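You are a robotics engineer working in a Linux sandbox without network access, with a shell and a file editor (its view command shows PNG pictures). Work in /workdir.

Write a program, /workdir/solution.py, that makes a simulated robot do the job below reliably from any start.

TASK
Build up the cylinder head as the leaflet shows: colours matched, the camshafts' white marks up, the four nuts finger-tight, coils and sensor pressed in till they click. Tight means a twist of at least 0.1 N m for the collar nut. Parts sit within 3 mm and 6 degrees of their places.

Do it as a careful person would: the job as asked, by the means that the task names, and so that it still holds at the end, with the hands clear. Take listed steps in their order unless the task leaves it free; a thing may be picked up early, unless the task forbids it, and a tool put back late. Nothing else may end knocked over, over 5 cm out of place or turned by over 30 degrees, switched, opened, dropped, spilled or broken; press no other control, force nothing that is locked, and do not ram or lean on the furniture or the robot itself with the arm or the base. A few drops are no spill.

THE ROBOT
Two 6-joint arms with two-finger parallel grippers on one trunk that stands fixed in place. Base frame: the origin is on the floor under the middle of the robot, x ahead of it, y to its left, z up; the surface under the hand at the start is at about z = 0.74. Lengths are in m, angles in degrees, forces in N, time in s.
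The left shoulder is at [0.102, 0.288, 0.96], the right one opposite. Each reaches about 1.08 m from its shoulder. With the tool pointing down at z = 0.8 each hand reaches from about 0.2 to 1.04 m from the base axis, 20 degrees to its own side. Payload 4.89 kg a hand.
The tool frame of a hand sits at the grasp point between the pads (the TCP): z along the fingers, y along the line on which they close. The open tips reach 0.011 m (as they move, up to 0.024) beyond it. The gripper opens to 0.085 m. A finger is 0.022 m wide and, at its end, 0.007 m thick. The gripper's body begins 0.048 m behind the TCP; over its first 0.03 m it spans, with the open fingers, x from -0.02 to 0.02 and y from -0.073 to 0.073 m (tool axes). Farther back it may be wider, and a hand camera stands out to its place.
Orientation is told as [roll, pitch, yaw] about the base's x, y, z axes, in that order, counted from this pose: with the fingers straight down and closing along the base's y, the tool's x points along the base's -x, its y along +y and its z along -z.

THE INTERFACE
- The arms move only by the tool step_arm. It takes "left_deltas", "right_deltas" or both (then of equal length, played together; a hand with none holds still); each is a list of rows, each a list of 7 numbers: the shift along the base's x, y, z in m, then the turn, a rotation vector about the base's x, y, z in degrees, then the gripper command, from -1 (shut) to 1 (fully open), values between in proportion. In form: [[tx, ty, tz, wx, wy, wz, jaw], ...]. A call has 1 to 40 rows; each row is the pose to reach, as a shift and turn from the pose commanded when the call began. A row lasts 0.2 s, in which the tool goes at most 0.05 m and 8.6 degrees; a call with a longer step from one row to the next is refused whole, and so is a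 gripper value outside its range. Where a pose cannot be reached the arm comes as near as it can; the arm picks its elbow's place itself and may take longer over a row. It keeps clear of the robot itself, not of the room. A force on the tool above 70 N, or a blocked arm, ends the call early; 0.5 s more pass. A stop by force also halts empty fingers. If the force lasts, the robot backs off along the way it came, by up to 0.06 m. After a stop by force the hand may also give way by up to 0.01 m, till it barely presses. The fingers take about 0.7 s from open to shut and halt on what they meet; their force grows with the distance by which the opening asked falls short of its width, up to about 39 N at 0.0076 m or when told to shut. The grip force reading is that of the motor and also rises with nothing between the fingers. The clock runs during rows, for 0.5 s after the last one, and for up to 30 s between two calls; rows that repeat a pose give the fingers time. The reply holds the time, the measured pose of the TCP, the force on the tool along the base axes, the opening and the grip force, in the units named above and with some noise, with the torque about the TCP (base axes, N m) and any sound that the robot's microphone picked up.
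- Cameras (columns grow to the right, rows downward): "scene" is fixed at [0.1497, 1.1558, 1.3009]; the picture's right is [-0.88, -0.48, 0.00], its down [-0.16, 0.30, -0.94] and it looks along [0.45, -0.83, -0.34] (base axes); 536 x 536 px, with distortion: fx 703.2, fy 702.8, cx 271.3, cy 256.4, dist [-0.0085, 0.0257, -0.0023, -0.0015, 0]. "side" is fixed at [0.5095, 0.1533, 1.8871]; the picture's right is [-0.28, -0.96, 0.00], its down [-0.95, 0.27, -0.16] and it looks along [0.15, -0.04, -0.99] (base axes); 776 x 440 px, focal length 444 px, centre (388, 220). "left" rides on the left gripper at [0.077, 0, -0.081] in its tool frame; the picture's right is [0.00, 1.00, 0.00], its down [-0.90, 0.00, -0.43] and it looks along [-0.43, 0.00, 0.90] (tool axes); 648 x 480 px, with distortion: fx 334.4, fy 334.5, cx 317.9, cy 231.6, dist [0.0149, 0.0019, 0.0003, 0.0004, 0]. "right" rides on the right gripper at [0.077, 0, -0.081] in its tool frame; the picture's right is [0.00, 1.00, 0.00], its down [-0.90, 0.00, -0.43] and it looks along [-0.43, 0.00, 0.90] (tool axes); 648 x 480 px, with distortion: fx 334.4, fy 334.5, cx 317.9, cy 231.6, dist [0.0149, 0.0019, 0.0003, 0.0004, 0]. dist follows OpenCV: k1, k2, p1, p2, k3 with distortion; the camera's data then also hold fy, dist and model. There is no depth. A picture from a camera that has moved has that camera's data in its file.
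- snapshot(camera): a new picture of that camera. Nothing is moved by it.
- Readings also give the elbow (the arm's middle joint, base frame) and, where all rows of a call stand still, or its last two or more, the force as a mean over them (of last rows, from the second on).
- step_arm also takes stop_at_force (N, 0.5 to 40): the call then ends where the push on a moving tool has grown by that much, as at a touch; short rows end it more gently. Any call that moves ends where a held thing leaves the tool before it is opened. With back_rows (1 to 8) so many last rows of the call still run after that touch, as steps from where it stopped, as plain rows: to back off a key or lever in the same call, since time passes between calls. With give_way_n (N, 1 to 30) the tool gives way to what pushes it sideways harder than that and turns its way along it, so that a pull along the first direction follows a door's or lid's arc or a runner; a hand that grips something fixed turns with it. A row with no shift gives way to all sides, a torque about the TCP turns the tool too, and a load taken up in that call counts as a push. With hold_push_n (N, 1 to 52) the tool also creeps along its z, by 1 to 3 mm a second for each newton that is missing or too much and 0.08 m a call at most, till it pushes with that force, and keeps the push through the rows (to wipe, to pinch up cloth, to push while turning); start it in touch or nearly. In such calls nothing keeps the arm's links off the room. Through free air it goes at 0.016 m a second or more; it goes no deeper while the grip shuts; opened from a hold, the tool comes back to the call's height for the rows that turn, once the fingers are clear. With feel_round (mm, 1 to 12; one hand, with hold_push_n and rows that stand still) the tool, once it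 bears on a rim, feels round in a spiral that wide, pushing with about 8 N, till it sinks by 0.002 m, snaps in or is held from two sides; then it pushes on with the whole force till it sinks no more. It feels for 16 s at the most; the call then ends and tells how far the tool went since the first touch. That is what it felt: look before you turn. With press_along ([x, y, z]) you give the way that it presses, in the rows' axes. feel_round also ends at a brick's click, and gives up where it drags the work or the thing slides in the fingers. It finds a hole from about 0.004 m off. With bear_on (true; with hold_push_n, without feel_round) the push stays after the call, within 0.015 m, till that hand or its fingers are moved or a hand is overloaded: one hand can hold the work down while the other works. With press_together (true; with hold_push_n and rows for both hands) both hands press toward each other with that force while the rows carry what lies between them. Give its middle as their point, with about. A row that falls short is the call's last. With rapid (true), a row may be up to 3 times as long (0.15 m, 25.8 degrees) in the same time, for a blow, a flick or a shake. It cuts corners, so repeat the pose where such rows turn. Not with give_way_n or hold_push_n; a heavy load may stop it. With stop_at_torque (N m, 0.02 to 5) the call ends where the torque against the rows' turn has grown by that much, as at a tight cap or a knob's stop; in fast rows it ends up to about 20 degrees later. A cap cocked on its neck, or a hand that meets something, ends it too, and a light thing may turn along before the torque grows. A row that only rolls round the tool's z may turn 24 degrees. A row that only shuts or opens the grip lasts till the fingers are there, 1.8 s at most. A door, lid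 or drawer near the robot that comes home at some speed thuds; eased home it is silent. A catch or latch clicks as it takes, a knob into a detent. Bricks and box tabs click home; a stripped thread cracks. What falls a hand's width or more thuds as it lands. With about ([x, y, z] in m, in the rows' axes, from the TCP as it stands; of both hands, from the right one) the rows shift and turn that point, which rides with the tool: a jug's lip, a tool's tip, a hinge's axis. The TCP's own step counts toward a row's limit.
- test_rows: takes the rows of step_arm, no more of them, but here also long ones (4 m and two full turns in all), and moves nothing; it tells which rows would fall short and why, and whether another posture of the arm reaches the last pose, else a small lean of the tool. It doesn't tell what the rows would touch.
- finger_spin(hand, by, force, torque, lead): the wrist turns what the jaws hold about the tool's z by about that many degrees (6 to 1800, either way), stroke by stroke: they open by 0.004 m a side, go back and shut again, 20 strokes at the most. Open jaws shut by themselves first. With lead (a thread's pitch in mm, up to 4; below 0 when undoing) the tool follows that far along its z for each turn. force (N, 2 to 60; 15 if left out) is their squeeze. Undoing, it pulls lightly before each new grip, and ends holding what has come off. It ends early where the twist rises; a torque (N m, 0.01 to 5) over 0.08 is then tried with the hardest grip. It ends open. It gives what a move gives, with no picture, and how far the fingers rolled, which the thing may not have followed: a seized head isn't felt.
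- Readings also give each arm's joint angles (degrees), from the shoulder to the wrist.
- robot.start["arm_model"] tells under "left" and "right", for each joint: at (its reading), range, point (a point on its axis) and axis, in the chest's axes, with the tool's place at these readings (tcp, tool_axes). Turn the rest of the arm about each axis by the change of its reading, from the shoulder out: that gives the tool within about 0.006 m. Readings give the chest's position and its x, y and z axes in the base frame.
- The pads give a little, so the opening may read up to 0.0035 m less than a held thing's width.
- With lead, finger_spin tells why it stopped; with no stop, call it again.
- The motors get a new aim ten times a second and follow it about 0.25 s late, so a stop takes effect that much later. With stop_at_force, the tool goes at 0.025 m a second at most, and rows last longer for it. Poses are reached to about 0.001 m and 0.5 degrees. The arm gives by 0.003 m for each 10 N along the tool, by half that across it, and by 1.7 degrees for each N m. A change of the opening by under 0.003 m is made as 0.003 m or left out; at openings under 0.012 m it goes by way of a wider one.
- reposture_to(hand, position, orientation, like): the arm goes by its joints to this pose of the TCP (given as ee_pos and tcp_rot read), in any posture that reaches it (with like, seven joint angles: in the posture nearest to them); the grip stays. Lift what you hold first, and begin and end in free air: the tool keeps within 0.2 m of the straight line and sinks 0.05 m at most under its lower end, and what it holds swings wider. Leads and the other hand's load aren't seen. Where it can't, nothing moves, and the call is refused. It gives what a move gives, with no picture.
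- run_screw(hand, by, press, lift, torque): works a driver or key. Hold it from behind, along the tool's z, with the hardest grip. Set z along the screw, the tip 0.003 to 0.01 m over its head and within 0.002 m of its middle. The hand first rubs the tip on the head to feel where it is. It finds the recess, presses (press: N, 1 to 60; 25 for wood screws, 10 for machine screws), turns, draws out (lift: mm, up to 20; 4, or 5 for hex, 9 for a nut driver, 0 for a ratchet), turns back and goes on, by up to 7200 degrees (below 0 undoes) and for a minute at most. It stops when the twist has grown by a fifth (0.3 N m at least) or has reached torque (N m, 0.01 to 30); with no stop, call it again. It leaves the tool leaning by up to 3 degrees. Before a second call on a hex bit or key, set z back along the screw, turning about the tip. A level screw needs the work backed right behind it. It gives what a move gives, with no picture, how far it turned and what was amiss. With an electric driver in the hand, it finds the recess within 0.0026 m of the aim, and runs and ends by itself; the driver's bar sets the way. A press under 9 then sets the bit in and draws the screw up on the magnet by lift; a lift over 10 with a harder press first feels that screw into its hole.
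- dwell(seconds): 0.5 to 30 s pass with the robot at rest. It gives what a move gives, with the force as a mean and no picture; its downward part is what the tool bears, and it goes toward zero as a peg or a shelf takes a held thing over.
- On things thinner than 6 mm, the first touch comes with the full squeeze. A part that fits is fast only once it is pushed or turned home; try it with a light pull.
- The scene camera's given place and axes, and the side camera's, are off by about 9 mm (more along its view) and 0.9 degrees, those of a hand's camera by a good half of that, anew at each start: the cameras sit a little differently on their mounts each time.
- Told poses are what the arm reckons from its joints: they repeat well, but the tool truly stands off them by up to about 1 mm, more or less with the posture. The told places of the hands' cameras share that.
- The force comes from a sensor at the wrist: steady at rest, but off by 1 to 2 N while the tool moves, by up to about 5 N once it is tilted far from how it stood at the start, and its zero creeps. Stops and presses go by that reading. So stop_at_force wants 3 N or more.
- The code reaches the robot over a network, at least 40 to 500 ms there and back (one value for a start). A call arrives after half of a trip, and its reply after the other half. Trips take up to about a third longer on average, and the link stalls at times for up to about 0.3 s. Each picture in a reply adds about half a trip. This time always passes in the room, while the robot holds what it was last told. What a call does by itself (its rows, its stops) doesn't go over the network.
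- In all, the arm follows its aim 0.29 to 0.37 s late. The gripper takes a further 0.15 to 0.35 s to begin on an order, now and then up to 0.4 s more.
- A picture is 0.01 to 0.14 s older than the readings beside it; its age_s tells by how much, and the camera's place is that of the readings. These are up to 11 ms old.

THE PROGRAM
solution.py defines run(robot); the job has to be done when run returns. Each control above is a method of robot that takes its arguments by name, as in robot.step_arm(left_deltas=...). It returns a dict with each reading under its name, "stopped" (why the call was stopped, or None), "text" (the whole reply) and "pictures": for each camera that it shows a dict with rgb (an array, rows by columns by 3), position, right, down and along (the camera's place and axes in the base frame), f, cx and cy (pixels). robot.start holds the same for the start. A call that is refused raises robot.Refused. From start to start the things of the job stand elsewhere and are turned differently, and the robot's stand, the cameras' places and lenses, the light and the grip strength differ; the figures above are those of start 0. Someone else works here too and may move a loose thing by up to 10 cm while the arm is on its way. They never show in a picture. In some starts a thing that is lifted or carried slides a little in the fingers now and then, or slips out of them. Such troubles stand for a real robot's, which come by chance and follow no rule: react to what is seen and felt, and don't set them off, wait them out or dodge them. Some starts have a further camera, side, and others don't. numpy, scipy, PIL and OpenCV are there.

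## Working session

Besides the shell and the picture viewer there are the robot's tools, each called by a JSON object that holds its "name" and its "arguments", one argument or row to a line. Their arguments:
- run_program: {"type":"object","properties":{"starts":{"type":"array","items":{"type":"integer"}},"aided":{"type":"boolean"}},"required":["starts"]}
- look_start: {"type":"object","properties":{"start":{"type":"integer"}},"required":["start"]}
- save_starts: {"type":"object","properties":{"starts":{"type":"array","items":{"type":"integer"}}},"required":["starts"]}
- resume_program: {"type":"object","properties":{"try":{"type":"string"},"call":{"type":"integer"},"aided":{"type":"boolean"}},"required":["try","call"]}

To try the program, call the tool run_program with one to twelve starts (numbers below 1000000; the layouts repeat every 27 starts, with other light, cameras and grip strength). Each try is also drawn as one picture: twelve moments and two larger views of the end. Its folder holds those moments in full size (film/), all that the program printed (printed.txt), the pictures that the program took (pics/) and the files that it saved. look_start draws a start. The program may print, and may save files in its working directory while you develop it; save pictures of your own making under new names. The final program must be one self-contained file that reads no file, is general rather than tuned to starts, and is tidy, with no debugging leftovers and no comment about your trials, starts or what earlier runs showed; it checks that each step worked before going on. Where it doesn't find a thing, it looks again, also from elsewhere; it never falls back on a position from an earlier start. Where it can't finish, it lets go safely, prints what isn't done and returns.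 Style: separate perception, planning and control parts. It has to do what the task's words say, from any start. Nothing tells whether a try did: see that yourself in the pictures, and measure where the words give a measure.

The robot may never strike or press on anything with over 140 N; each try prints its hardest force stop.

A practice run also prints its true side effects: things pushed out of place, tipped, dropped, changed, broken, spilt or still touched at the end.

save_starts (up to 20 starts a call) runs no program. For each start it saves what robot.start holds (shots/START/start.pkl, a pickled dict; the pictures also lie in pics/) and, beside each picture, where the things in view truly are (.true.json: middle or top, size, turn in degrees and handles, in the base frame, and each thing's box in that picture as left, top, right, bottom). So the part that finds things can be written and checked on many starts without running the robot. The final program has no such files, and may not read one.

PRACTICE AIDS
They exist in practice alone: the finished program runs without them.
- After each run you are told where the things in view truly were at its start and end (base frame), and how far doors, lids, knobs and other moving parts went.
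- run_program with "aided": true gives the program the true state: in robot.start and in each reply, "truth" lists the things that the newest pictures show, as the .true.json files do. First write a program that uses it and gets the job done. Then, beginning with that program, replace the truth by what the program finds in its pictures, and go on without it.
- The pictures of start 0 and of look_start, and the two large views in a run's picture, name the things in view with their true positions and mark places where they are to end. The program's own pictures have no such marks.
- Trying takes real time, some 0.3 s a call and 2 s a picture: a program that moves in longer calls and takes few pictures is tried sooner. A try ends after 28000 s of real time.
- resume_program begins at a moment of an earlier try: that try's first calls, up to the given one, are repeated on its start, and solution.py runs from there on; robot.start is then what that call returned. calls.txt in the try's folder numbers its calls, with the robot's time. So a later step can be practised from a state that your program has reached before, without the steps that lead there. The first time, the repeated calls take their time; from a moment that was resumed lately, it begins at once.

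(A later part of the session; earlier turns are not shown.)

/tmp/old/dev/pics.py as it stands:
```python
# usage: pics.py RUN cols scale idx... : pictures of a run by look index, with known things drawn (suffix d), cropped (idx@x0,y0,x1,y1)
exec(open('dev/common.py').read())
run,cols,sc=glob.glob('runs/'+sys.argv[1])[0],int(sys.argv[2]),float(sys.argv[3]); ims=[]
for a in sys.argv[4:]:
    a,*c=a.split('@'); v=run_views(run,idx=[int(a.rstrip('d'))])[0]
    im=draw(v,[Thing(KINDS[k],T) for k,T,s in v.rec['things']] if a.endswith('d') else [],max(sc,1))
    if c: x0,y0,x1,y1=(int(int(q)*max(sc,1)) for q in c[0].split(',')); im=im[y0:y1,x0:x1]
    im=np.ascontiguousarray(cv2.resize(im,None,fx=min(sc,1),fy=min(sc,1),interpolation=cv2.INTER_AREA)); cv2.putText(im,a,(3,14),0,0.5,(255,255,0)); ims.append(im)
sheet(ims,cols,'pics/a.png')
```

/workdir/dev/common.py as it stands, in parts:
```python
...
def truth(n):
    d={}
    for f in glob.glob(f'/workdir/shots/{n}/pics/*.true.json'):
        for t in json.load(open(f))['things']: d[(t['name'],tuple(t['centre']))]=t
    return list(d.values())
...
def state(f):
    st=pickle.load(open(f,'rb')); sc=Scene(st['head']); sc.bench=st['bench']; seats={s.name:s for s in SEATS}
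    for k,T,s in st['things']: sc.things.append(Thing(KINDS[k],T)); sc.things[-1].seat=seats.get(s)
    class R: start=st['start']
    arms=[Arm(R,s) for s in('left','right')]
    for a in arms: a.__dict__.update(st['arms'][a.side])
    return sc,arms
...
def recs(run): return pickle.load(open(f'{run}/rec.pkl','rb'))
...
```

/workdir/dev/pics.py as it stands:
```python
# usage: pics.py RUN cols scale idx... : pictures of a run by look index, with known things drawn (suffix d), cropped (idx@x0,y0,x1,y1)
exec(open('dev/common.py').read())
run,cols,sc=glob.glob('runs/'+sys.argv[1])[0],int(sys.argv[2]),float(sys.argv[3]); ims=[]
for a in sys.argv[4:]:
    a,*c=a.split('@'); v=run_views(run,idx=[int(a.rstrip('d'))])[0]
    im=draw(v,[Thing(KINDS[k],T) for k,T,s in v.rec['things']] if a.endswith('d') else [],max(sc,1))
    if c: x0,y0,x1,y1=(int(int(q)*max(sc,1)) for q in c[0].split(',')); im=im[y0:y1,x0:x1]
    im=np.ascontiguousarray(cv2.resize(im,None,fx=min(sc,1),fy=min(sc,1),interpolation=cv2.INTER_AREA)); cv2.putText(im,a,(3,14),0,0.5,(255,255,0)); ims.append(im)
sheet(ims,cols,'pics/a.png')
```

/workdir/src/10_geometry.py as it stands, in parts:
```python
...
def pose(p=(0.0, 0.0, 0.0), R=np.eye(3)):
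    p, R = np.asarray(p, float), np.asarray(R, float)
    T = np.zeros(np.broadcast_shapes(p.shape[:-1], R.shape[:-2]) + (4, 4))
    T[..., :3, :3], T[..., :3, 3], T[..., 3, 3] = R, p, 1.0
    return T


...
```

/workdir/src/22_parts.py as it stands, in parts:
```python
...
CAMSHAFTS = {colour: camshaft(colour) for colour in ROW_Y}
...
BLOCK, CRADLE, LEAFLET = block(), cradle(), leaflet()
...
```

```bash
cd /workdir && cat src/36_finding.py src/38_scene.py
```

```text
# ======================================================================================
# PERCEPTION: finding the loose things
# ======================================================================================

class Thing:
    """One thing in the scene. A part that has a seat sits in the head, and is finished once nothing is left to do on it."""

    def __init__(self, kind, T, quality=1.0):
        self.kind, self.pose, self.quality, self.seat, self.finished = kind, T, quality, None, False

    @property
    def solids(self):
        return moved(self.kind.solids, self.pose)

    @property
    def middle(self):
        return place(self.pose, self.kind.middle)

    def overlaps(self, other):
        if np.linalg.norm(self.middle - other.middle) > self.kind.radius + other.kind.radius:
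            return False
        return any(solid.distance(np.array([core.frame[:3, 3] for core in b.solids])).min() < -1.5 * MM
                   for a, b in ((self, other), (other, self)) for solid in a.solids)


def solids_of(things):
    return [solid for thing in things for solid in thing.solids]


def best_first(things):
    return sorted(things, key=lambda thing: -thing.quality)


def free_moves(T, centre):
    """The poses that lie shifted from T and turned about a point of the thing, along and about the base's axes."""
    pivot = pose(place(T, centre))
    rest = inverse(pivot) @ T
    return lambda x: pivot @ small_move(x) @ rest


def reaches_for(views, point, slack):
    """Search widths in pixels, narrowing from this slack."""
    first = np.clip(slack / min(view.pixel_size(point) for view in views), 2.0, 16.0)
    return np.geomspace(first, 2.0, 2 + int(np.log(first / 2) / 0.5))


def refit(kind, T, views, others, slack=4 * MM, sway=None):
    """A thing's pose, fitted anew from about T."""
    sway = kind.sway if sway is None else sway
    side = 2 * slack / MM
    spread = (side, side, sway, sway, sway, np.degrees(2 * slack / kind.radius))
    return Fit(views, kind, free_moves(T, kind.middle), spread, reaches_for(views, T[:3, 3], slack), others)


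def refit_lengthwise(kind, T, views, others, slack=4 * MM, sway=None):
    """Like refit, but a long part, most of whose edges don't tell a shift along it, is also tried so shifted."""
    fit = refit(kind, T, views, others, slack, sway)
    shifts = both_ways([8, 16, 24, 32]) if kind.radius > 0.04 else ()
    fits = [refit(kind, fit.pose @ pose(shift * MM * kind.axis), views, others, slack, sway) for shift in shifts]
    return max([fit] + fits, key=lambda other: other.merit + (other is fit) * (3 + 0.04 * fit.count))


def likeliest(kind, fits):
    """The thing that the best of these fits stands for."""
    fit = max(fits, key=lambda fit: fit.merit * (1.0 if kind.lies_as_usual(fit.pose) else 0.9))
    return Thing(kind, fit.pose, fit.support / (fit.count + 10))


def zone_points(head, step):
    """Points on the bench all over the zone round the head."""
    return place(head, grid(*(np.arange(low + step / 2, high, step) for low, high in ZONE), [-DECK_HEIGHT]) * MM)


class Survey:
    """Finds things on the bench in a set of views. things are those whose places are known."""

    def __init__(self, views, head, things):
        self.views, self.head, self.level = views, head, head[2, 3] - DECK_HEIGHT * MM
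        self.things, self.known, self.open = [], moved(HEAD.solids, head), {}
        for view in views:
            self.open[view] = ~view.covered(view.screens + self.known, 1.5 * MM)
            self.open[view][[0, -1]] = self.open[view][:, [0, -1]] = False
        self.add(things)

    def add(self, things):
        self.things += things
        self.known += solids_of(things)
        for view in self.views:
            self.open[view] &= ~view.covered(solids_of(things), 1.5 * MM)

    def missing(self, kind):
        return kind.count - sum(thing.kind is kind for thing in self.things)

    def complete(self):
        """The known things and all others that the views show."""
        if self.missing(LEAFLET):
            self.find_leaflet()
        candidates = self.tinted_parts()
        self.accept(candidates, 0.5)
        self.accept([thing for thing in candidates if thing.kind in CAMSHAFTS.values()], 0.38)
        for kind in (BLOCK, CRADLE):
            if self.missing(kind):
                self.find_wooden(kind)
        self.accept([thing for thing in candidates if thing.kind.share], 0.38)
        self.accept(self.standing_coils(), COIL.plausible)
        self.accept(self.left_overs(), 0.58)
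        return self.things

    def accept(self, candidates, least):
        """Takes on the best candidates that get in nothing's way."""
        for thing in best_first(candidates):
            if thing.quality > least and self.missing(thing.kind) and self.admits(thing):
                self.add([thing])

    def admits(self, thing):
        """Whether a candidate has its tint, gets in nothing's way and is not a picture on the leaflet."""
        skin, middle = place(thing.pose, thing.kind.skin), place(inverse(self.head), thing.middle)
        height = skin[:, 2].min() - self.level
        leaflet = solids_of(other for other in self.things if other.kind is LEAFLET)
        if height < -12 * MM or any(map(thing.overlaps, self.things)) or any(solid.distance(middle) < -5 * MM for solid in HEAD.solids):
            return False
        if height > 5 * MM and any(solid.distance(skin).min() < 12 * MM for solid in leaflet):
            return False
        tinted = [view.tints[thing.kind.tint][view.covered(thing.solids) & ~view.covered(view.screens)]
                  for view in self.seeing(thing.middle)]
        return np.concatenate(tinted + [[0]]).mean() >= thing.kind.share

    def seeing(self, point):
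        return [view for view in self.views if view.shows(point[None], self.known, -30)[0]]

    def votes(self, tint, points, views):
        """Whether the views show the tint at these points, from -1 to 1; 0 where none shows the point."""
        votes, voters = 0.0, 0.0
        for view in views:
            cells = view.cells(view.project(points))
            voters = voters + self.open[view][cells]
            votes = votes + self.open[view][cells] * (2.0 * view.tints[tint][cells] - 1)
        return votes / np.maximum(voters, 1)

    def tint_scores(self, kind, poses, views):
        """How well the tints at a kind's spots agree with each of these poses, from -1 to 1."""
        total = sum(weight * self.votes(tint, place(poses, points), views).mean(1) for tint, points, weight in kind.spots)
        return total / sum(abs(weight) for _, _, weight in kind.spots)

    def in_zone(self, points):
        local = place(inverse(self.head), points)[..., :2] / MM
        return ((local > ZONE[:, 0]) & (local < ZONE[:, 1])).all(-1)

    def rated(self, kind, T):
        """A large thing, fitted from about T and rated by its edges and its tints."""
        fit = refit(kind, T, self.views, self.known, 8 * MM)
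        return Thing(kind, fit.pose, fit.quality * self.tint_scores(kind, fit.pose[None], self.views)[0])

    def sweep(self, kind, places, yaws):
        """Candidates for a large thing, from trying it at all these places and headings."""
        poses = pose(places[:, None], turn(EZ, yaws)[None]).reshape(-1, 4, 4)
        scores = np.concatenate([self.tint_scores(kind, batch, self.views)
                                 for batch in np.array_split(poses, len(poses) // 2000 + 1)])
        found = []
        while len(found) < 5 and scores.max() > 0.25:
            best = poses[np.argmax(scores)]
            scores[(np.linalg.norm(poses[:, :3, 3] - best[:3, 3], axis=1) < 0.03 * (1 + len(found)))] = -1
            found.append(self.rated(kind, best))
        for best in best_first(found)[:1]:
            found += [self.rated(kind, best.pose @ pose(0.015 * way)) for way in (EX, -EX, EY, -EY)]
        return best_first(found)

    def find_leaflet(self):
        places = place(self.head, grid(range(-210, 211, 14), range(100, 440, 12), [-DECK_HEIGHT]) * MM)
        found = self.sweep(LEAFLET, places, heading(self.head[:3, 0]) + np.arange(-28, 29, 4.0))
        self.add([thing for thing in found[:1] if thing.quality > 0.22])

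    def find_wooden(self, kind):
        places = zone_points(self.head, 11)
        near = places[:, None] + grid([-22, 0, 22], [-22, 0, 22], [kind.mark[2] / MM]) * MM
        places = places[self.votes("wood", near, self.views).mean(1) > -0.4]
        found = self.sweep(kind, places, np.arange(0, 180, 7.5)) if len(places) else []
        self.add([thing for thing in found[:1] if thing.quality > 0.22])

    def seeds(self, view, mask, least, most):
        """The middles of the mask's blobs that measure between these areas in square mm."""
        size = (view.eye[2] - self.level) / view.focal[0]
        mask = cv2.morphologyEx(np.uint8(mask & self.open[view]), cv2.MORPH_CLOSE, disc(6 * MM / size))
        found = []
        for pixels in blobs(mask, 4):
            area = len(pixels) * (view.pixel_size(view.on_level(pixels.mean(0), self.level)) / MM) ** 2
            if least < area < most:
                found.append(pixels.mean(0))
        return found

    def guesses(self, kind, view, pixel, mark, rests):
        """The likeliest poses of a thing whose mark shows at this pixel."""
        for rest in rests:
            height = place(rest, mark)[2]
            point = view.on_level(pixel, self.level + height)
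            if not self.in_zone(point):
                continue
            yaws = np.arange(0.0, 360.0, 4.0)
            poses = pose(point, turn(EZ, yaws)) @ pose(R=rest[:3, :3]) @ pose(-mark)
            if abs(rest[2, 2]) > 0.9 and kind is not BRIDGE:
                yield from poses[[0, 7]] if kind is NUT else poses[:1]
            elif not kind.spots:
                yield from poses[::10]
            else:
                scores = self.tint_scores(kind, poses, [view])
                scores = (np.roll(scores, 1) + 2 * scores + np.roll(scores, -1)) / 4
                peaks = np.flatnonzero((scores >= np.roll(scores, 1)) & (scores > np.roll(scores, -1))
                                       & (scores > max(scores.max() - 0.4, 0.25)))
                yield from poses[peaks[np.argsort(-scores[peaks])[:3]]]

    def attempt(self, kind, view, pixel, mark, rests):
        """The best fit, if any, of a kind to a blob, checked in all views."""
        fits = [refit(kind, T, [view], self.known) for T in self.guesses(kind, view, pixel, mark, rests)]
        fits = sorted((fit for fit in fits if fit.quality > 0.3 and fit.count > 15), key=lambda fit: -fit.support)[:3]
        fits = [refit(kind, fit.pose, [view] + [v for v in self.seeing(place(fit.pose, kind.middle)) if v is not view],
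                      self.known, max(3, kind.sway) * MM) for fit in fits]
        return [likeliest(kind, fits)] if fits else []

    def tinted_parts(self):
        """Candidates for the missing parts, resting as usual, at the blobs of their tints."""
        candidates = []
        for view in self.views:
            for tint, least, most in SEED_AREAS:
                kinds = [kind for kind in PARTS if kind.tint == tint and self.missing(kind)]
                for pixel in self.seeds(view, view.tints[tint], least, most) if kinds else ():
                    sure = solids_of(thing for thing in candidates if thing.quality > 0.62)
                    if not hidden(view.eye, view.on_level(pixel, self.level)[None], sure).any():
                        candidates += [thing for kind in kinds
                                       for thing in self.attempt(kind, view, pixel, kind.mark, kind.rests[:kind.usual])]
        return candidates

    def left_overs(self):
        """Candidates for the missing small parts, resting in any way, on whatever else is not bench."""
        kinds, candidates = [kind for kind in PARTS if self.missing(kind) and kind.radius < 0.07], []
        for view in self.views if kinds else ():
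            left_over = cv2.morphologyEx(np.uint8(~view.tints["bench"] & self.open[view]), cv2.MORPH_OPEN, disc(3))
            for pixel in self.seeds(view, left_over > 0, 60, 4500):
                candidates += [thing for kind in kinds for thing in self.attempt(kind, view, pixel, kind.middle, kind.rests)]
        return candidates

    def standing_coils(self):
        """Candidates for a missing coil that stands upright, at the bright rings that may be its top."""
        return [thing for view in self.views if self.missing(COIL) for pixel in self.seeds(view, view.tints["white"], 40, 700)
                for thing in self.attempt(COIL, view, pixel, COIL.skin[:, 2].max() * EZ, COIL.rests[1:2])]

    def bench(self):
        """The outline of what the views show of the bench within the zone."""
        points = zone_points(self.head, 10)
        near = points[:, None] + grid([-4, 4], [-4, 4], [0]) * MM
        green = (self.votes("bench", near, self.views) > 0.5).all(1).reshape(-1, round(np.ptp(ZONE[0]) / 10))
        green = cv2.morphologyEx(np.uint8(green), cv2.MORPH_OPEN, np.ones((3, 3), np.uint8))
        return cv2.convexHull(np.float32(points[green.ravel() > 0, :2]))


SEED_AREAS = (("blue", 30, 1600), ("red", 30, 1600), ("green", 60, 1600), ("brass", 15, 500), ("hole", 12, 130))


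# ======================================================================================
# PERCEPTION: keeping track of the scene
# ======================================================================================

class Scene:
    """What is known of the bench: the head's pose and all things."""

    def __init__(self, head):
        self.head, self.things, self.bench = head, [], None

    @property
    def level(self):
        return self.head[2, 3] - DECK_HEIGHT * MM

    def solids(self, *without):
        return moved(HEAD.solids, self.head) + solids_of(thing for thing in self.things if thing not in without)

    def obstacles(self, *without):
        """The solids, the bench, and walls round the zone, since nothing is known of what lies beyond."""
        (left, right), (_, back), height = ZONE[0], ZONE[1], (-400, 215)
        bounds = [box((-2000, 2000), (-2000, 2000), (-400, -DECK_HEIGHT)), box((-2000, 2000), (back, 2000), height),
                  box((-2000, left), (-200, back), height), box((right, 2000), (-200, back), height)]
        return moved(bounds, self.head) + self.solids(*without)

    def loose(self, kind):
        return [thing for thing in self.things if thing.kind is kind and thing.seat is None]

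    def missing(self, kind):
        return kind.count - sum(thing.kind is kind for thing in self.things)

    def search(self, views):
        """Adds the missing things that the views show lying on the bench."""
        survey = Survey(views, self.head, self.things)
        for thing in survey.complete()[len(self.things):]:
            self.add(thing, views)
        if self.bench is None:
            self.bench = survey.bench()

    def add(self, thing, views):
        if thing.kind in PARTS:
            thing.pose = refit_lengthwise(thing.kind, thing.pose, views, self.solids(), 3 * MM).pose
        if thing.kind in CAMSHAFTS.values():
            fits = [refit(thing.kind, T, views, self.solids(), 6 * MM) for T in (thing.pose, thing.pose @ END_FOR_END)]
            thing.pose = fits[1].pose if fits[1].merit > fits[0].merit + 15 else thing.pose
            thing.pose = with_marks(thing.kind, thing.pose, views, self.solids())
        self.things.append(thing)
        for seat in SEATS:
            if seat.kind is thing.kind and not self.part_in(seat) and seat.holds(inverse(self.head) @ thing.pose):
                thing.seat = seat

    def part_in(self, seat):
        return next((thing for thing in self.things if thing.seat is seat), None)

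    def fallen(self, kind, views, centres):
        """The likeliest candidates for a missing part, lying in any way round these points."""
        survey = Survey(views, self.head, self.things)
        starts = [thing.pose for thing in survey.tinted_parts() + survey.standing_coils() + survey.left_overs()
                  if thing.kind is kind and thing.quality > 0.4]
        starts += [self.head @ T for seat in SEATS if not self.part_in(seat) for T in seat.pockets(kind)]
        found = [thing for near in centres
                 for thing in Dragnet(survey, near, lambda places: self.to_edge(places) > -0.02).candidates(kind, starts)]
        return best_first(found)

    def track(self, thing, views, slack=4 * MM, sway=None):
        """Fits a thing anew. Tells whether it is still about where it was."""
        others = self.solids(thing)
        fit = refit_lengthwise(thing.kind, thing.pose, views, others, slack, sway)
        if fit.quality < 0.5 and len(views) > 1:
            fits = [refit_lengthwise(thing.kind, shifted(thing.pose, rise * MM * EZ), views, others, slack, sway) for rise in (-12, -6, 6)]
            fit = max([fit] + fits, key=lambda other: other.quality + 0.08 * (other is fit))
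        log('      track', thing.kind.name, len(views), round(fit.quality, 2), fit.count, fit.x)  #dev
        if fit.support < 12 or fit.quality < thing.kind.plausible:
            return False
        thing.pose, thing.quality = fit.pose, fit.quality
        if thing.kind in CAMSHAFTS.values():
            thing.pose = with_marks(thing.kind, thing.pose, views, others)
        return True

    def check_ends(self, thing, views):
        """Turns a camshaft's pose end for end if these close views show its sprocket at the other end."""
        own, other = (toothed(thing.kind, T, views, self.solids(thing)) for T in (thing.pose, thing.pose @ END_FOR_END))
        log('      ends', round(own, 2), round(other, 2), 'FLIPPED' * int(other > own + 0.7))  #dev
        if other > own + 0.7:
            thing.pose = thing.pose @ END_FOR_END
            self.track(thing, views)

    def refresh(self, thing, views):
        """Takes anew the pose of a wooden thing that may have been nudged or pushed aside, if the views show it well."""
        views = [view for view in views if view.shows(place(thing.pose, thing.kind.skin)).mean() > 0.5]
        if not views:
            return
        fit = refit(thing.kind, thing.pose, views, self.solids(thing), 5 * MM)
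        if fit.quality > 0.6:
            thing.pose = fit.pose
            return
        survey = Survey(views, self.head, [other for other in self.things if other is not thing])
        places = thing.pose[:3, 3] + grid(range(-104, 105, 8), range(-104, 105, 8), [0]) * MM
        found = survey.sweep(thing.kind, places, heading(thing.pose[:3, 0]) + np.arange(-45.0, 46.0, 5.0))
        log('      refresh', thing.kind.name, len(views), round(fit.quality, 2), round(survey.rated(thing.kind, thing.pose).quality, 2), [(round(t.quality, 2), np.round(np.multiply(apart(t.pose, thing.pose), (1000, 1)))) for t in found[:1]])  #dev
        if found and found[0].quality > max(0.25, 1.5 * survey.rated(thing.kind, thing.pose).quality):
            thing.pose = found[0].pose

    def bears(self, thing):
        """Whether a thing rests on the bench or on something else, and neither floats nor lies sunk."""
        skin = place(thing.pose, thing.kind.skin)
        height = skin[:, 2].min() - self.level
        return height > -4 * MM and min(height, *(solid.distance(skin).min() for solid in self.solids(thing))) < 5 * MM

    def forget_gone(self, views):
        """Forgets the loose things in whose places the views show the bare bench, and gives them."""
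        gone = []
        for thing in [thing for thing in self.things if thing.seat is None and thing.kind is not LEAFLET]:
            others, skin = self.solids(thing), place(thing.pose, thing.kind.skin[::3])
            seeing = [view for view in views if view.shows(skin, others, 10).mean() > 0.7]
            shown = [view.tints["bench"][view.covered(thing.solids, -2 * MM)] for view in seeing]
            if shown and np.concatenate(shown + [[0]]).mean() > 0.6 and refit(thing.kind, thing.pose, seeing, others).quality < 0.3:
                gone.append(thing)
        self.things = [thing for thing in self.things if thing not in gone]
        return gone

    def sits(self, thing, views):
        """Whether the views show a part in its seat, and the right way up. Takes a camshaft's roll anew."""
        kind, others = thing.kind, self.solids(thing)
        if kind in CAMSHAFTS.values():
            thing.pose = with_marks(kind, thing.pose, views, others)
            if any(other.kind is BRIDGE and other.seat for other in self.things):
                return True
        fit, *wrong = (Fit(views, kind, free_moves(T, kind.middle), (1.5, 1.5, 1.0, 2, 2, 1), (4, 3, 2), others)
                       for T in (thing.pose, *kind.mistakable(thing.pose)))
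        log('      sits', thing.seat.name, len(views), round(fit.quality, 2), fit.count, round(fit.merit), [round(w.merit) for w in wrong], fit.x)  #dev
        if fit.quality < 0.35 or max(other.merit for other in wrong) > 1.2 * fit.merit + 3:
            return False
        return thing.seat.holds(inverse(self.head) @ fit.pose)

    def head_in(self, view, others):
        """The head's pose as this view has it, which also takes out the arm's own errors."""
        fit = Fit([view], HEAD, free_moves(self.head, np.zeros(3)), (2, 2, 0.5, 0.15, 0.15, 0.3), (4, 3, 2), others)
        return fit.pose if fit.support > 50 and fit.quality > 0.4 else self.head

    def to_edge(self, points):
        """How far inside the bench's outline these points lie."""
        corners = self.bench[:, 0]
        inwards = unit(np.roll(corners, -1, axis=0) - corners)[:, ::-1] * [-1, 1]
        return dot(points[..., None, :2] - corners, inwards).min(-1)

    def free_spots(self, margin):
        """Points on the bench that lie at least this far from its edges and from everything on it."""
        points = zone_points(self.head, 20)
        points = points[self.to_edge(points) > margin]
        room = np.min([solid.distance(points + 0.01 * EZ) for solid in self.solids()], axis=0)
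        return points[room > margin]


END_FOR_END = pose(R=turn(EX, 180))


def toothed(kind, T, views, others):
    """How clearly the views show teeth where a camshaft at T has its sprocket's rim; below 0 if all is smooth there."""
    rim, score = place(T, turn(EZ, np.arange(0, 360, 2)) @ [24.5, 0, 109.3] * MM), 0.0
    shaft = moved([solid for solid in kind.solids if solid.frame[2, 3] < 0.1], T)
    for view in views:
        cells = view.cells(view.project(rim))
        shade = cv2.GaussianBlur(np.log(view.rgb.mean(-1) + 12), (0, 0), 0.9)
        slopes = np.hypot(*np.gradient(shade))[cells]
        shown = view.shows(rim, others) & ~view.covered(view.screens + shaft, 2 * MM)[cells]
        for counted, least, most in ((shown, -1, 0), (shown & ~view.covered(others, 1.5 * MM)[cells], 0, 1)):
            score += np.clip(np.log(np.median(slopes[counted]) / 0.032 + 1e-3), least, most) if counted.sum() > 25 else 0.0
    return score


def with_marks(kind, T, views, others):
    """A camshaft's pose, rolled about its axis to where its white marks show, or else the noses of its lobes."""
    rolls = np.arange(-180.0, 180.0, 3.0)
    poses = T @ pose(R=turn(EZ, rolls))
    along = grid([9.6], [0], range(-10, 11, 4)) * MM
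    scores, counts = np.zeros(len(rolls)), np.zeros(len(rolls))
    for view in views:
        points = place(poses, along)
        shown = view.shows(points, others) & (dot(unit(view.eye - points), poses[:, None, :3, 0]) > 0.3)
        colours = view.sample(view.project(points))
        scores += np.sum(shown * colours.min(-1) / (colours.max(-1) + 10), axis=1)
        counts += shown.sum(1)
    whiteness = np.where(counts > 2, scores / np.maximum(counts, 1), 0.0)
    whiteness = np.mean([np.roll(whiteness, shift) for shift in range(-3, 4)], axis=0)
    if whiteness.max() < 0.62:
        matches = [[Match(view, kind.noses, rolled, 2, others) for view in views] for rolled in poses]
        merits = [sum(match.agreement(rolled) - 0.35 * len(match.points) for match in row) for rolled, row in zip(poses, matches)]
        merits = uniform_filter1d(np.array(merits) - 1.5 * counts + 3.0 * (np.abs(rolls) < 8), 5, mode="wrap")
        return poses[np.argmax(merits)] if counts.any() else T
    start, marks = poses[np.argmax(whiteness)], Model(kind.solids, kind.marks)
    return Fit(views, marks, lambda x: start @ pose(R=turn(EZ, x[0])), (10,), (3, 2), others).pose


def held_pose(kind, hold, view):
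    """The tool's pose in the frame of the part that it holds, fitted from about hold; None if the part doesn't show."""
    sag = turn(EY, np.degrees(np.arctan2(-view.tool[2, 0], -view.tool[2, 2])))
    pads = pose((fingertip(0.025) - 6 * MM) * EZ, sag)

    def fitted(spread, start=0.0):
        return Fit([view], kind, lambda x: view.tool @ pads @ small_move(x) @ inverse(pads) @ inverse(hold),
                   spread, (6, 4, 3, 2), start=start)

    fit = fitted((0.7, 0.3, 0.7, 0.4, 1.5, 0.4))
    slid = max((fitted((0.8, 0.4, 3.0, 1.0, 5.0, 1.0), np.array([across, 0, down, 0, angle, 0]))
                for across, down, angle in product((-4, 0, 4), (-3, 0, 3, 6, 10), (-10, 0, 10))), key=lambda fit: fit.merit)
    log('in hand', fit.x, 'q', round(fit.quality, 2), fit.count, round(fit.merit), 'wide', slid.x, round(slid.quality, 2), slid.count, round(slid.merit))  #dev
    if slid.merit > 1.4 * fit.merit + 3:
        log('SLID', slid.x)  #dev
        fit = slid
    return inverse(fit.pose) @ view.tool if fit.quality > 0.33 else None
```

```bash
cd /workdir && cat src/70_lookout.py && cat > /tmp/q.py <<'E'
exec(open('dev/common.py').read())
for n in ('bluetappet1','bluetappet4','redtappet1'):
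    sc,arms=state(f'runs/026_start220/state_{n}.pkl')
    print(n,[(t.kind.name,np.round(t.middle*1000),np.round(t.pose[:3,2],2),np.round(t.pose[:3,0],2)) for t in sc.things if t.kind in (CRADLE,*CAMSHAFTS.values())])
R=recs('runs/026_start220')
for i in (0,5,20,30,45):
    print(i,R[i]['call'],[(t['name'],t['centre']) for t in R[i]['truth'] or [] if 'cam' in t['name'] or 'cradle' in t['name']])
E
python3 /tmp/q.py; cat runs/026_start220/printed.txt | head -5 | cut -c1-300
```

```text
# ======================================================================================
# CONTROL: getting to know the bench
# ======================================================================================

HEAD_SEARCH = [(0.72, -0.05), (0.55, -0.42), (0.55, 0.42), (0.45, -0.1), (0.9, -0.35), (0.9, 0.35), (0.25, -0.6), (0.25, 0.6)]
OPENINGS = np.array([0.0, 0.018, 0.036, 0.054, 0.07, FINGER_OPEN])
CALIBRATION_VIEWS = [(-150, 15), (-90, 42), (-30, 20), (25, 45), (85, 15), (145, 35)]


class Lookout:
    """Moves the arms, one at a time, and keeps the scene up to date."""

    def __init__(self, robot):
        self.robot = robot
        self.all_arms = [Arm(robot, side) for side in ("left", "right")]
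        self.arms, self.active, self.scene = list(self.all_arms), None, None
        self.finds = np.full((1, 3), np.inf)
        self.unknown = [box((-2000, 2000), (-2000, 2000), (0, BENCH_LEVEL / MM + 275))]

    def obstacles(self, arm, *without):
        """What an arm has to keep clear of once it is its turn."""
        others = [solid for other in self.all_arms if other is not arm
                  for solid in other.solids(other.parking if other is self.active else other.pose)]
        return others + self.unknown + (self.scene.obstacles(*without) if self.scene else [])

    def set_fingers(self, arm, opening):
        """Opens or shuts the empty fingers, after rising as far as it takes to give them room."""
        if abs(opening - arm.opening) > 3 * MM:
            column, obstacles = arm.planner.column(arm.aim, arm.aim[2, 3] + 0.08), self.obstacles(arm)
            passed = OPENINGS[(OPENINGS > min(opening, arm.opening) - 0.01) & (OPENINGS < max(opening, arm.opening) + 0.01)]
            room = np.min([arm.planner.clearance(column, hand_body(width), obstacles, 2 * MM) for width in passed], axis=0)
            arm.follow(column[1:np.argmax(room) + 1])
            arm.grip(opening)

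    def travel(self, arm, target, *without, opening=None, hold=1, way=None):
        self.use(arm)
        if opening is not None:
            self.set_fingers(arm, opening)
        if way is None:
            way = arm.planner.way(arm.aim, target, arm.body(), self.obstacles(arm, *without))
        if way is None:
            arm.barred.append(target)
            arm.rise(0.03)
            raise Trouble("no free way")
        stopped = arm.follow(way, opening, hold)
        if stopped or apart(arm.pose, target)[0] > 4 * MM:
            arm.barred.append(target)
            if arm.planner.cramp(arm.pose) > -0.03:
                arm.slide(shifted(arm.aim, 0.05 * unit(arm.planner.from_shoulders(arm.aim[:3, 3])) + 0.02 * EZ), stop_at_force=8)
            raise Trouble(f"the {arm.side} arm did not get to its pose ({stopped})")

    def park(self, arm):
        self.active = arm
        self.travel(arm, arm.parking, hold=0)
        self.active = None

    def use(self, arm):
        if self.active not in (arm, None):
            self.park(self.active)
        self.active = arm

    def view_of(self, target, distances, arms=None, **wishes):
        """A picture of the target by the arm that sees it best, or None if none can."""
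        for _ in range(3):
            options = []
            for arm in arms or self.arms:
                found = best_view(arm, target, distances, self.obstacles(arm), **wishes)
                if found:
                    far = np.linalg.norm(target - arm.kinematics.shoulder)
                    options.append((found[1] + 3 * far + 0.5 * (arm is not self.active), found[0], arm))
            if not options:
                break
            _, T, arm = min(options, key=lambda option: option[0])
            with suppress(Trouble):
                self.travel(arm, T, opening=FINGER_OPEN)
                return arm.look()
        return None

    def find_the_head(self):
        views = []
        for slant, (x, y) in product((5, 25), HEAD_SEARCH):
            views += filter(None, [self.view_of(np.array([x, y, BENCH_LEVEL]), (0.5, 0.46, 0.42), slant=slant)])
            fit = views and find_head(views[-1], BENCH_LEVEL + DECK_HEIGHT * MM)
            if fit:
                self.scene = Scene(fit.pose)
                return views
        raise Trouble("the cylinder head was not found")

    def scan(self, views, times, distances=(0.42, 0.46, 0.5)):
        """Adds views until they show each place in the zone this many times."""
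        points = zone_points(self.scene.head, 30) + 0.01 * EZ
        local = place(inverse(self.scene.head), points) / MM
        points = points[(np.abs(local[:, 0]) < 500) & (local[:, 1] > -240) & (local[:, 1] < 370)]
        solids = self.scene.solids()
        points = points[np.min([solid.distance(points) for solid in solids], axis=0) > 8 * MM]
        if self.scene.bench is not None:
            points = points[self.scene.to_edge(points) > -0.02]
        distance, hopeless = np.linalg.norm(points[:, None] - points, axis=-1), np.zeros(len(points), bool)
        for _ in range(14):
            shown = sum(view.shows(points, solids, 20) & (angle_between(view.eye - points, EZ) < 42) for view in views)
            wanted = (shown < times) & ~hopeless
            gains = wanted * (np.exp(-(distance / 0.14) ** 2) @ wanted)
            if gains.max() < 3:
                break
            handy = np.linalg.norm(points - (self.active or self.arms[0]).pose[:3, 3], axis=1)
            best = np.argmax(gains * np.exp(-handy / 0.4))
            hopeless |= distance[best] < 0.05
            views += filter(None, [self.view_of(points[best], distances, slant=5, avoid=[view.eye for view in views if times > 1])])
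        return views

    def calibrate_cameras(self):
        """Finds each camera's true place on its hand, and the head's exact pose."""
        heads = {}
        for arm in sorted(self.all_arms, key=lambda arm: arm is not self.active):
            views, found = [], None
            for shift in (0, 25):
                for wrist, slant in CALIBRATION_VIEWS:
                    view = self.view_of(self.scene.head[:3, 3], (0.21, 0.25, 0.3), [arm], slant=slant, wrist=wrist + shift)
                    views += filter(None, [view])
                found = calibrate(views, arm.mount, self.scene.head)
                if found:
                    arm.mount, heads[arm] = found
                    arm.gains = white_balance([arm.corrected(view) for view in views], heads[arm])
                    break
        if not heads:
            raise Trouble("the cameras could not be calibrated")
        self.arms, poses = list(heads), np.array(list(heads.values()))
        self.scene.head = pose(poses[:, :3, 3].mean(0), Rotation.from_matrix(poses[:, :3, :3]).mean().as_matrix())
        for arm in self.arms:
            arm.shift_by(self.scene.head[:3, 3] - heads[arm][:3, 3])

    def survey(self):
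        for arm in self.all_arms:
            self.park(arm)
        views = self.scan(self.find_the_head(), 1)
        self.unknown = moved([box((-2000, 2000), (-2000, 2000), (-500, 55)), box((-2000, 2000), (190, 2000), (-500, 210))], self.scene.head)
        self.calibrate_cameras()
        views = [view.arm.corrected(view) for view in views if view.arm in self.arms]
        self.scene.search(views)
        for times in (2, 3):
            if any(self.scene.missing(kind) for kind in PARTS + [LEAFLET, BLOCK, CRADLE]):
                self.scene.search(self.scan(views, times))
        if not self.scene.missing(LEAFLET):
            self.unknown = []

    def look_round(self, target, distances, slants, before=(), **wishes):
        """Pictures of the target at these slants, each from another side than those before."""
        views = []
        for slant in slants:
            avoid = [view.eye for view in (*before, *views)]
            views += filter(None, [self.view_of(target, distances, slant=slant, avoid=avoid, **wishes)])
        return views

    def look_for(self, kind, near):
        """Searches for a lost part, first round where it last was, then farther off, then everywhere.

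        A doubtful find counts only after a wider search, and only at the very end if it has counted before.
        """
        scene, views, found = self.scene, [], []
        near = near * [1, 1, 0] + min(near[2], scene.level + 0.045) * EZ
        ring = near + turn(EZ, np.arange(0, 360, 72)) @ [0.17, 0, 0]
        everywhere = zone_points(scene.head, 220) + 0.03 * EZ
        for stage, centres in enumerate(([near], ring, everywhere, everywhere)):
            if stage == 0:
                views += self.look_round(near, (0.27, 0.31, 0.35), (8, 32, 32))
            elif stage == 1:
                views += self.look_round(near, (0.42, 0.46, 0.38), (8, 28, 28), views)
            else:
                self.scan(views, stage)
            if not views:
                continue
            for wooden in scene.loose(CRADLE) + scene.loose(BLOCK):
                scene.refresh(wooden, views)
            scene.forget_gone(views)
            for thing in scene.fallen(kind, views, [centre for centre in centres if scene.to_edge(centre) > -0.1])[:2]:
                if not any(map(is_sure, found)) and self.bears_out(thing, views):
                    found.append(thing)
            for thing in best_first(found):
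                if is_sure(thing) or stage == 3 or (stage > 0 and np.linalg.norm(self.finds - thing.middle, axis=1).min() > 0.012):
                    log('FOUND', thing.kind.name, thing.middle * 1000, thing.pose[2, :3], round(thing.quality, 2), 'stage', stage)  #dev
                    self.finds = np.vstack([self.finds, thing.middle])
                    scene.add(thing, views)
                    return scene.search(views)
        raise Trouble(f"a {kind.name} can't be found", 8)

    def bears_out(self, thing, views):
        """Whether new pictures from close by show a candidate too. Takes its pose anew from them."""
        log('CANDIDATE', thing.kind.name, thing.middle * 1000, thing.pose[2, :3], round(thing.quality, 2))  #dev
        if thing.quality < 0.36:
            return False
        self.scene.things.append(thing)
        try:
            close = self.look_round(thing.middle, close_range(thing.kind), (15, 38), views[-3:])
        finally:
            self.scene.things.remove(thing)
        views += close
        if not close or not self.scene.track(thing, close, sway=3.0):
            return False
        best = likeliest(thing.kind, [refit(thing.kind, T, views, self.scene.solids(), 2 * MM, 3.0)
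                                      for T in (thing.pose, *thing.kind.mistakable(thing.pose))])
        thing.pose, thing.quality = best.pose, (thing.quality + best.quality) / 2
        return self.scene.bears(thing)


def is_sure(thing):
    return thing.quality > 1.4 * thing.kind.plausible


def close_range(kind):
    """The distances from which a part is best looked at."""
    return (0.23, 0.27, 0.32) if kind.radius > 0.07 else (0.19, 0.23, 0.28, 0.33)


bluetappet1 [('blue camshaft', array([922., 175., 774.]), array([-0.1 , -0.99,  0.01]), array([0.02, 0.01, 1.  ])), ('cradle', array([888., 184., 757.]), array([-0.01, -0.  ,  1.  ]), array([0.1 , 0.99, 0.  ]))]
bluetappet4 [('blue camshaft', array([922., 175., 774.]), array([-0.1 , -0.99,  0.01]), array([0.02, 0.01, 1.  ])), ('cradle', array([887., 184., 757.]), array([-0.01,  0.  ,  1.  ]), array([0.1, 1. , 0. ]))]
redtappet1 [('cradle', array([733., 211., 757.]), array([-0.01, -0.  ,  1.  ]), array([0.49, 0.87, 0.  ])), ('blue camshaft', array([763., 187., 772.]), array([-0.49, -0.87, -0.  ]), array([-0.04,  0.02,  1.  ]))]
0 4 []
5 16 []
20 50 []
30 77 []
45 139 []
The cylinder head is built up.
```

```bash
cd /workdir && cat > /tmp/q.py <<'E'
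exec(open('dev/common.py').read())
for t in truth(4):
    if 'cam' in t['name'] or 'cradle' in t['name'] or 'rack' in t['name']: print(t['name'],t['centre'],{k:v for k,v in t.items() if k in('turn','turn_deg','yaw')})
E
python3 /tmp/q.py; sed -n '139,141p' runs/026_start220/calls.txt | cut -c1-1500; python3 dev/pics.py 026_start220 3 0.7 3 4 5 6 32 43 ; cat src/53_carrying.py
```

```text
red-band camshaft [0.851, 0.18, 0.771] {'yaw': -96.0}
blue-band camshaft [0.923, 0.172, 0.771] {'yaw': -96.0}
139 371.6 s snapshot
140 373.2 s step_arm
141 374.6 s step_arm
def carrying_turns(A, B, long_way):
    """Tool orientations from A's to B's that turn the load about the vertical and tip it no more than needed."""
    tip = swing(A[:3, :3] @ B[2, :3], EZ)
    yaw = heading(B[:3, :3] @ A[:3, :3].T @ tip.T @ EX)
    yaw -= 360.0 * np.sign(yaw) * long_way
    shares = np.linspace(0, 1, int(np.hypot(yaw, np.linalg.norm(turn_vector(tip))) / 10) + 2)
    return turn(EZ, shares * yaw) @ Rotation.from_rotvec(np.outer(shares, turn_vector(tip)), degrees=True).as_matrix() @ A[:3, :3]


def cheapest_path(heights, risks, wrists, first, last, step):
    """The cheapest path between two nodes of a lattice of orientations and places, as indices; or None."""
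    nodes = np.arange(heights.size).reshape(heights.shape)
    edges = []
    for turning, x, y in product((0, 1), (-1, 0, 1), (-1, 0, 1)):
        a = nodes[:len(nodes) - turning, 1:-1, 1:-1].ravel()
        b = a + (turning * nodes.shape[1] + x) * nodes.shape[2] + y
        length = step * np.linalg.norm([turning, x, y]) + np.abs(heights.take(a) - heights.take(b)) + 1e-6
        cost = length * (risks.take(a) + risks.take(b))
        edges.append(np.array([cost, a, b])[:, np.isfinite(cost) & (np.abs(wrists.take(a) - wrists.take(b)) < 60)])
    cost, a, b = np.concatenate(edges, axis=1)
    graph = csr_matrix((cost, (a.astype(int), b.astype(int))), shape=(nodes.size,) * 2)
    _, before = dijkstra(graph, indices=nodes[first], return_predecessors=True)
    path = [nodes[last]]
    while before[path[-1]] >= 0:
        path.append(before[path[-1]])
    return np.unravel_index(path[::-1], nodes.shape) if len(path) > 1 else None


def low_way(arm, A, B, thing, hold, scene, obstacles, gap):
    """A way to carry a part from tool pose A to B close over the bench, so that it can't fall far; or None."""
    step, body = 10 * MM, arm.body()
    middle = place(inverse(hold), thing.kind.middle)
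    shape, load = body.points.reshape(-1, 3) - middle, place(inverse(hold), thing.kind.skin) - middle
    ends = np.array([place(A, middle), place(B, middle)])
    low, high = ends.min(0) - 0.16, ends.max(0) + 0.16
    places = np.stack(np.meshgrid(*(np.arange(low[i], high[i], step) for i in (0, 1)), [0.0], indexing="ij"), -1)[:, :, 0]
    first, last = (tuple(np.round((end - low)[:2] / step).astype(int)) for end in ends)
    relief, snug = (Relief(scene.obstacles(thing), low - 0.15, high + 0.15, step / 2, grow) for grow in (gap, gap / 2))
    leaving = np.linalg.norm(places - places[first], axis=-1) < 2.5 * step
    ground = Relief(scene.obstacles(thing), low, high, step / 2).under(places)
    wrist_floor = Relief(scene.obstacles(thing), low - 0.45, high + 0.45, step, Planner.WRIST_RADIUS + step)
    clutter = 4.0 * (maximum_filter(ground, 3) > scene.level + 3 * MM)
    brink = 1 + np.exp(np.clip(0.09 - scene.to_edge(places), -1, 0.12) / 0.03)
    for long_way in (False, True):
        turns = carrying_turns(A, B, long_way)
        heights = np.array([relief.bearing(places, shape @ R.T) for R in turns]) + MM
        heights[0][leaving] = snug.bearing(places[leaving], shape @ turns[0].T) + gap / 2 + MM
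        heights[0][first] = ends[0, 2]
        falls = heights + (turns[:, 2] @ load.T).min(1)[:, None, None] - minimum_filter(ground, 3)
        poses = pose(places + heights[..., None] * EZ - (turns @ middle)[:, None, None], turns[:, None, None])
        usable = arm.planner.reaches(poses, 2 * MM, 1.0)
        usable[0][first] = usable[-1][last] = True
        joints, _, links = arm.kinematics.solve(poses)
        pinched = 30.0 * (links[..., 2] < wrist_floor.under(links)).any(-1)
        risks = np.where(usable, 1 + clutter + pinched + brink * np.maximum(falls, 0.0) / 0.015, np.inf)
        path = cheapest_path(heights, risks, joints[..., 5], (0, *first), (-1, *last), step)
        if path is None:
            continue
        points = uniform_filter1d(places[path[1:]], 3, axis=0, mode="nearest")
        points[[0, -1]] = ends
        points[:, 2] = maximum_filter(heights[path], 3)
        points[[0, -1], 2] = np.maximum(points[[0, -1], 2], ends[:, 2])
        stops = pose(points - turns[path[0]] @ middle, turns[path[0]])
        for _ in range(6):
            way = arm.planner.drawn_in(in_rows(np.concatenate([A[None], stops, B[None]]), 0.016, 7.0), MM)
            if arm.planner.keeps_clear(np.concatenate([A[None], way]), body, obstacles, 0.0):
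                return way
            stops = shifted(stops, step * maximum_filter(arm.planner.clearance(stops, body, obstacles) < 4 * MM, 5)[:, None] * EZ)
    return None


def in_rows(stops, step, turn_step):
    """A way through these poses, the first left out, in even rows of at most this length and turn."""
    sizes = [max(np.divide(apart(a, b), (step, turn_step))) + 1e-6 for a, b in zip(stops, stops[1:])]
    marks = np.r_[0, np.cumsum(sizes)]
    rows = np.interp(np.linspace(0, marks[-1], int(marks[-1]) + 2)[1:], marks, np.arange(len(stops)))
    return np.array([between(stops[i], stops[i + 1], row - i) for row in rows for i in [min(int(row), len(stops) - 2)]])
```

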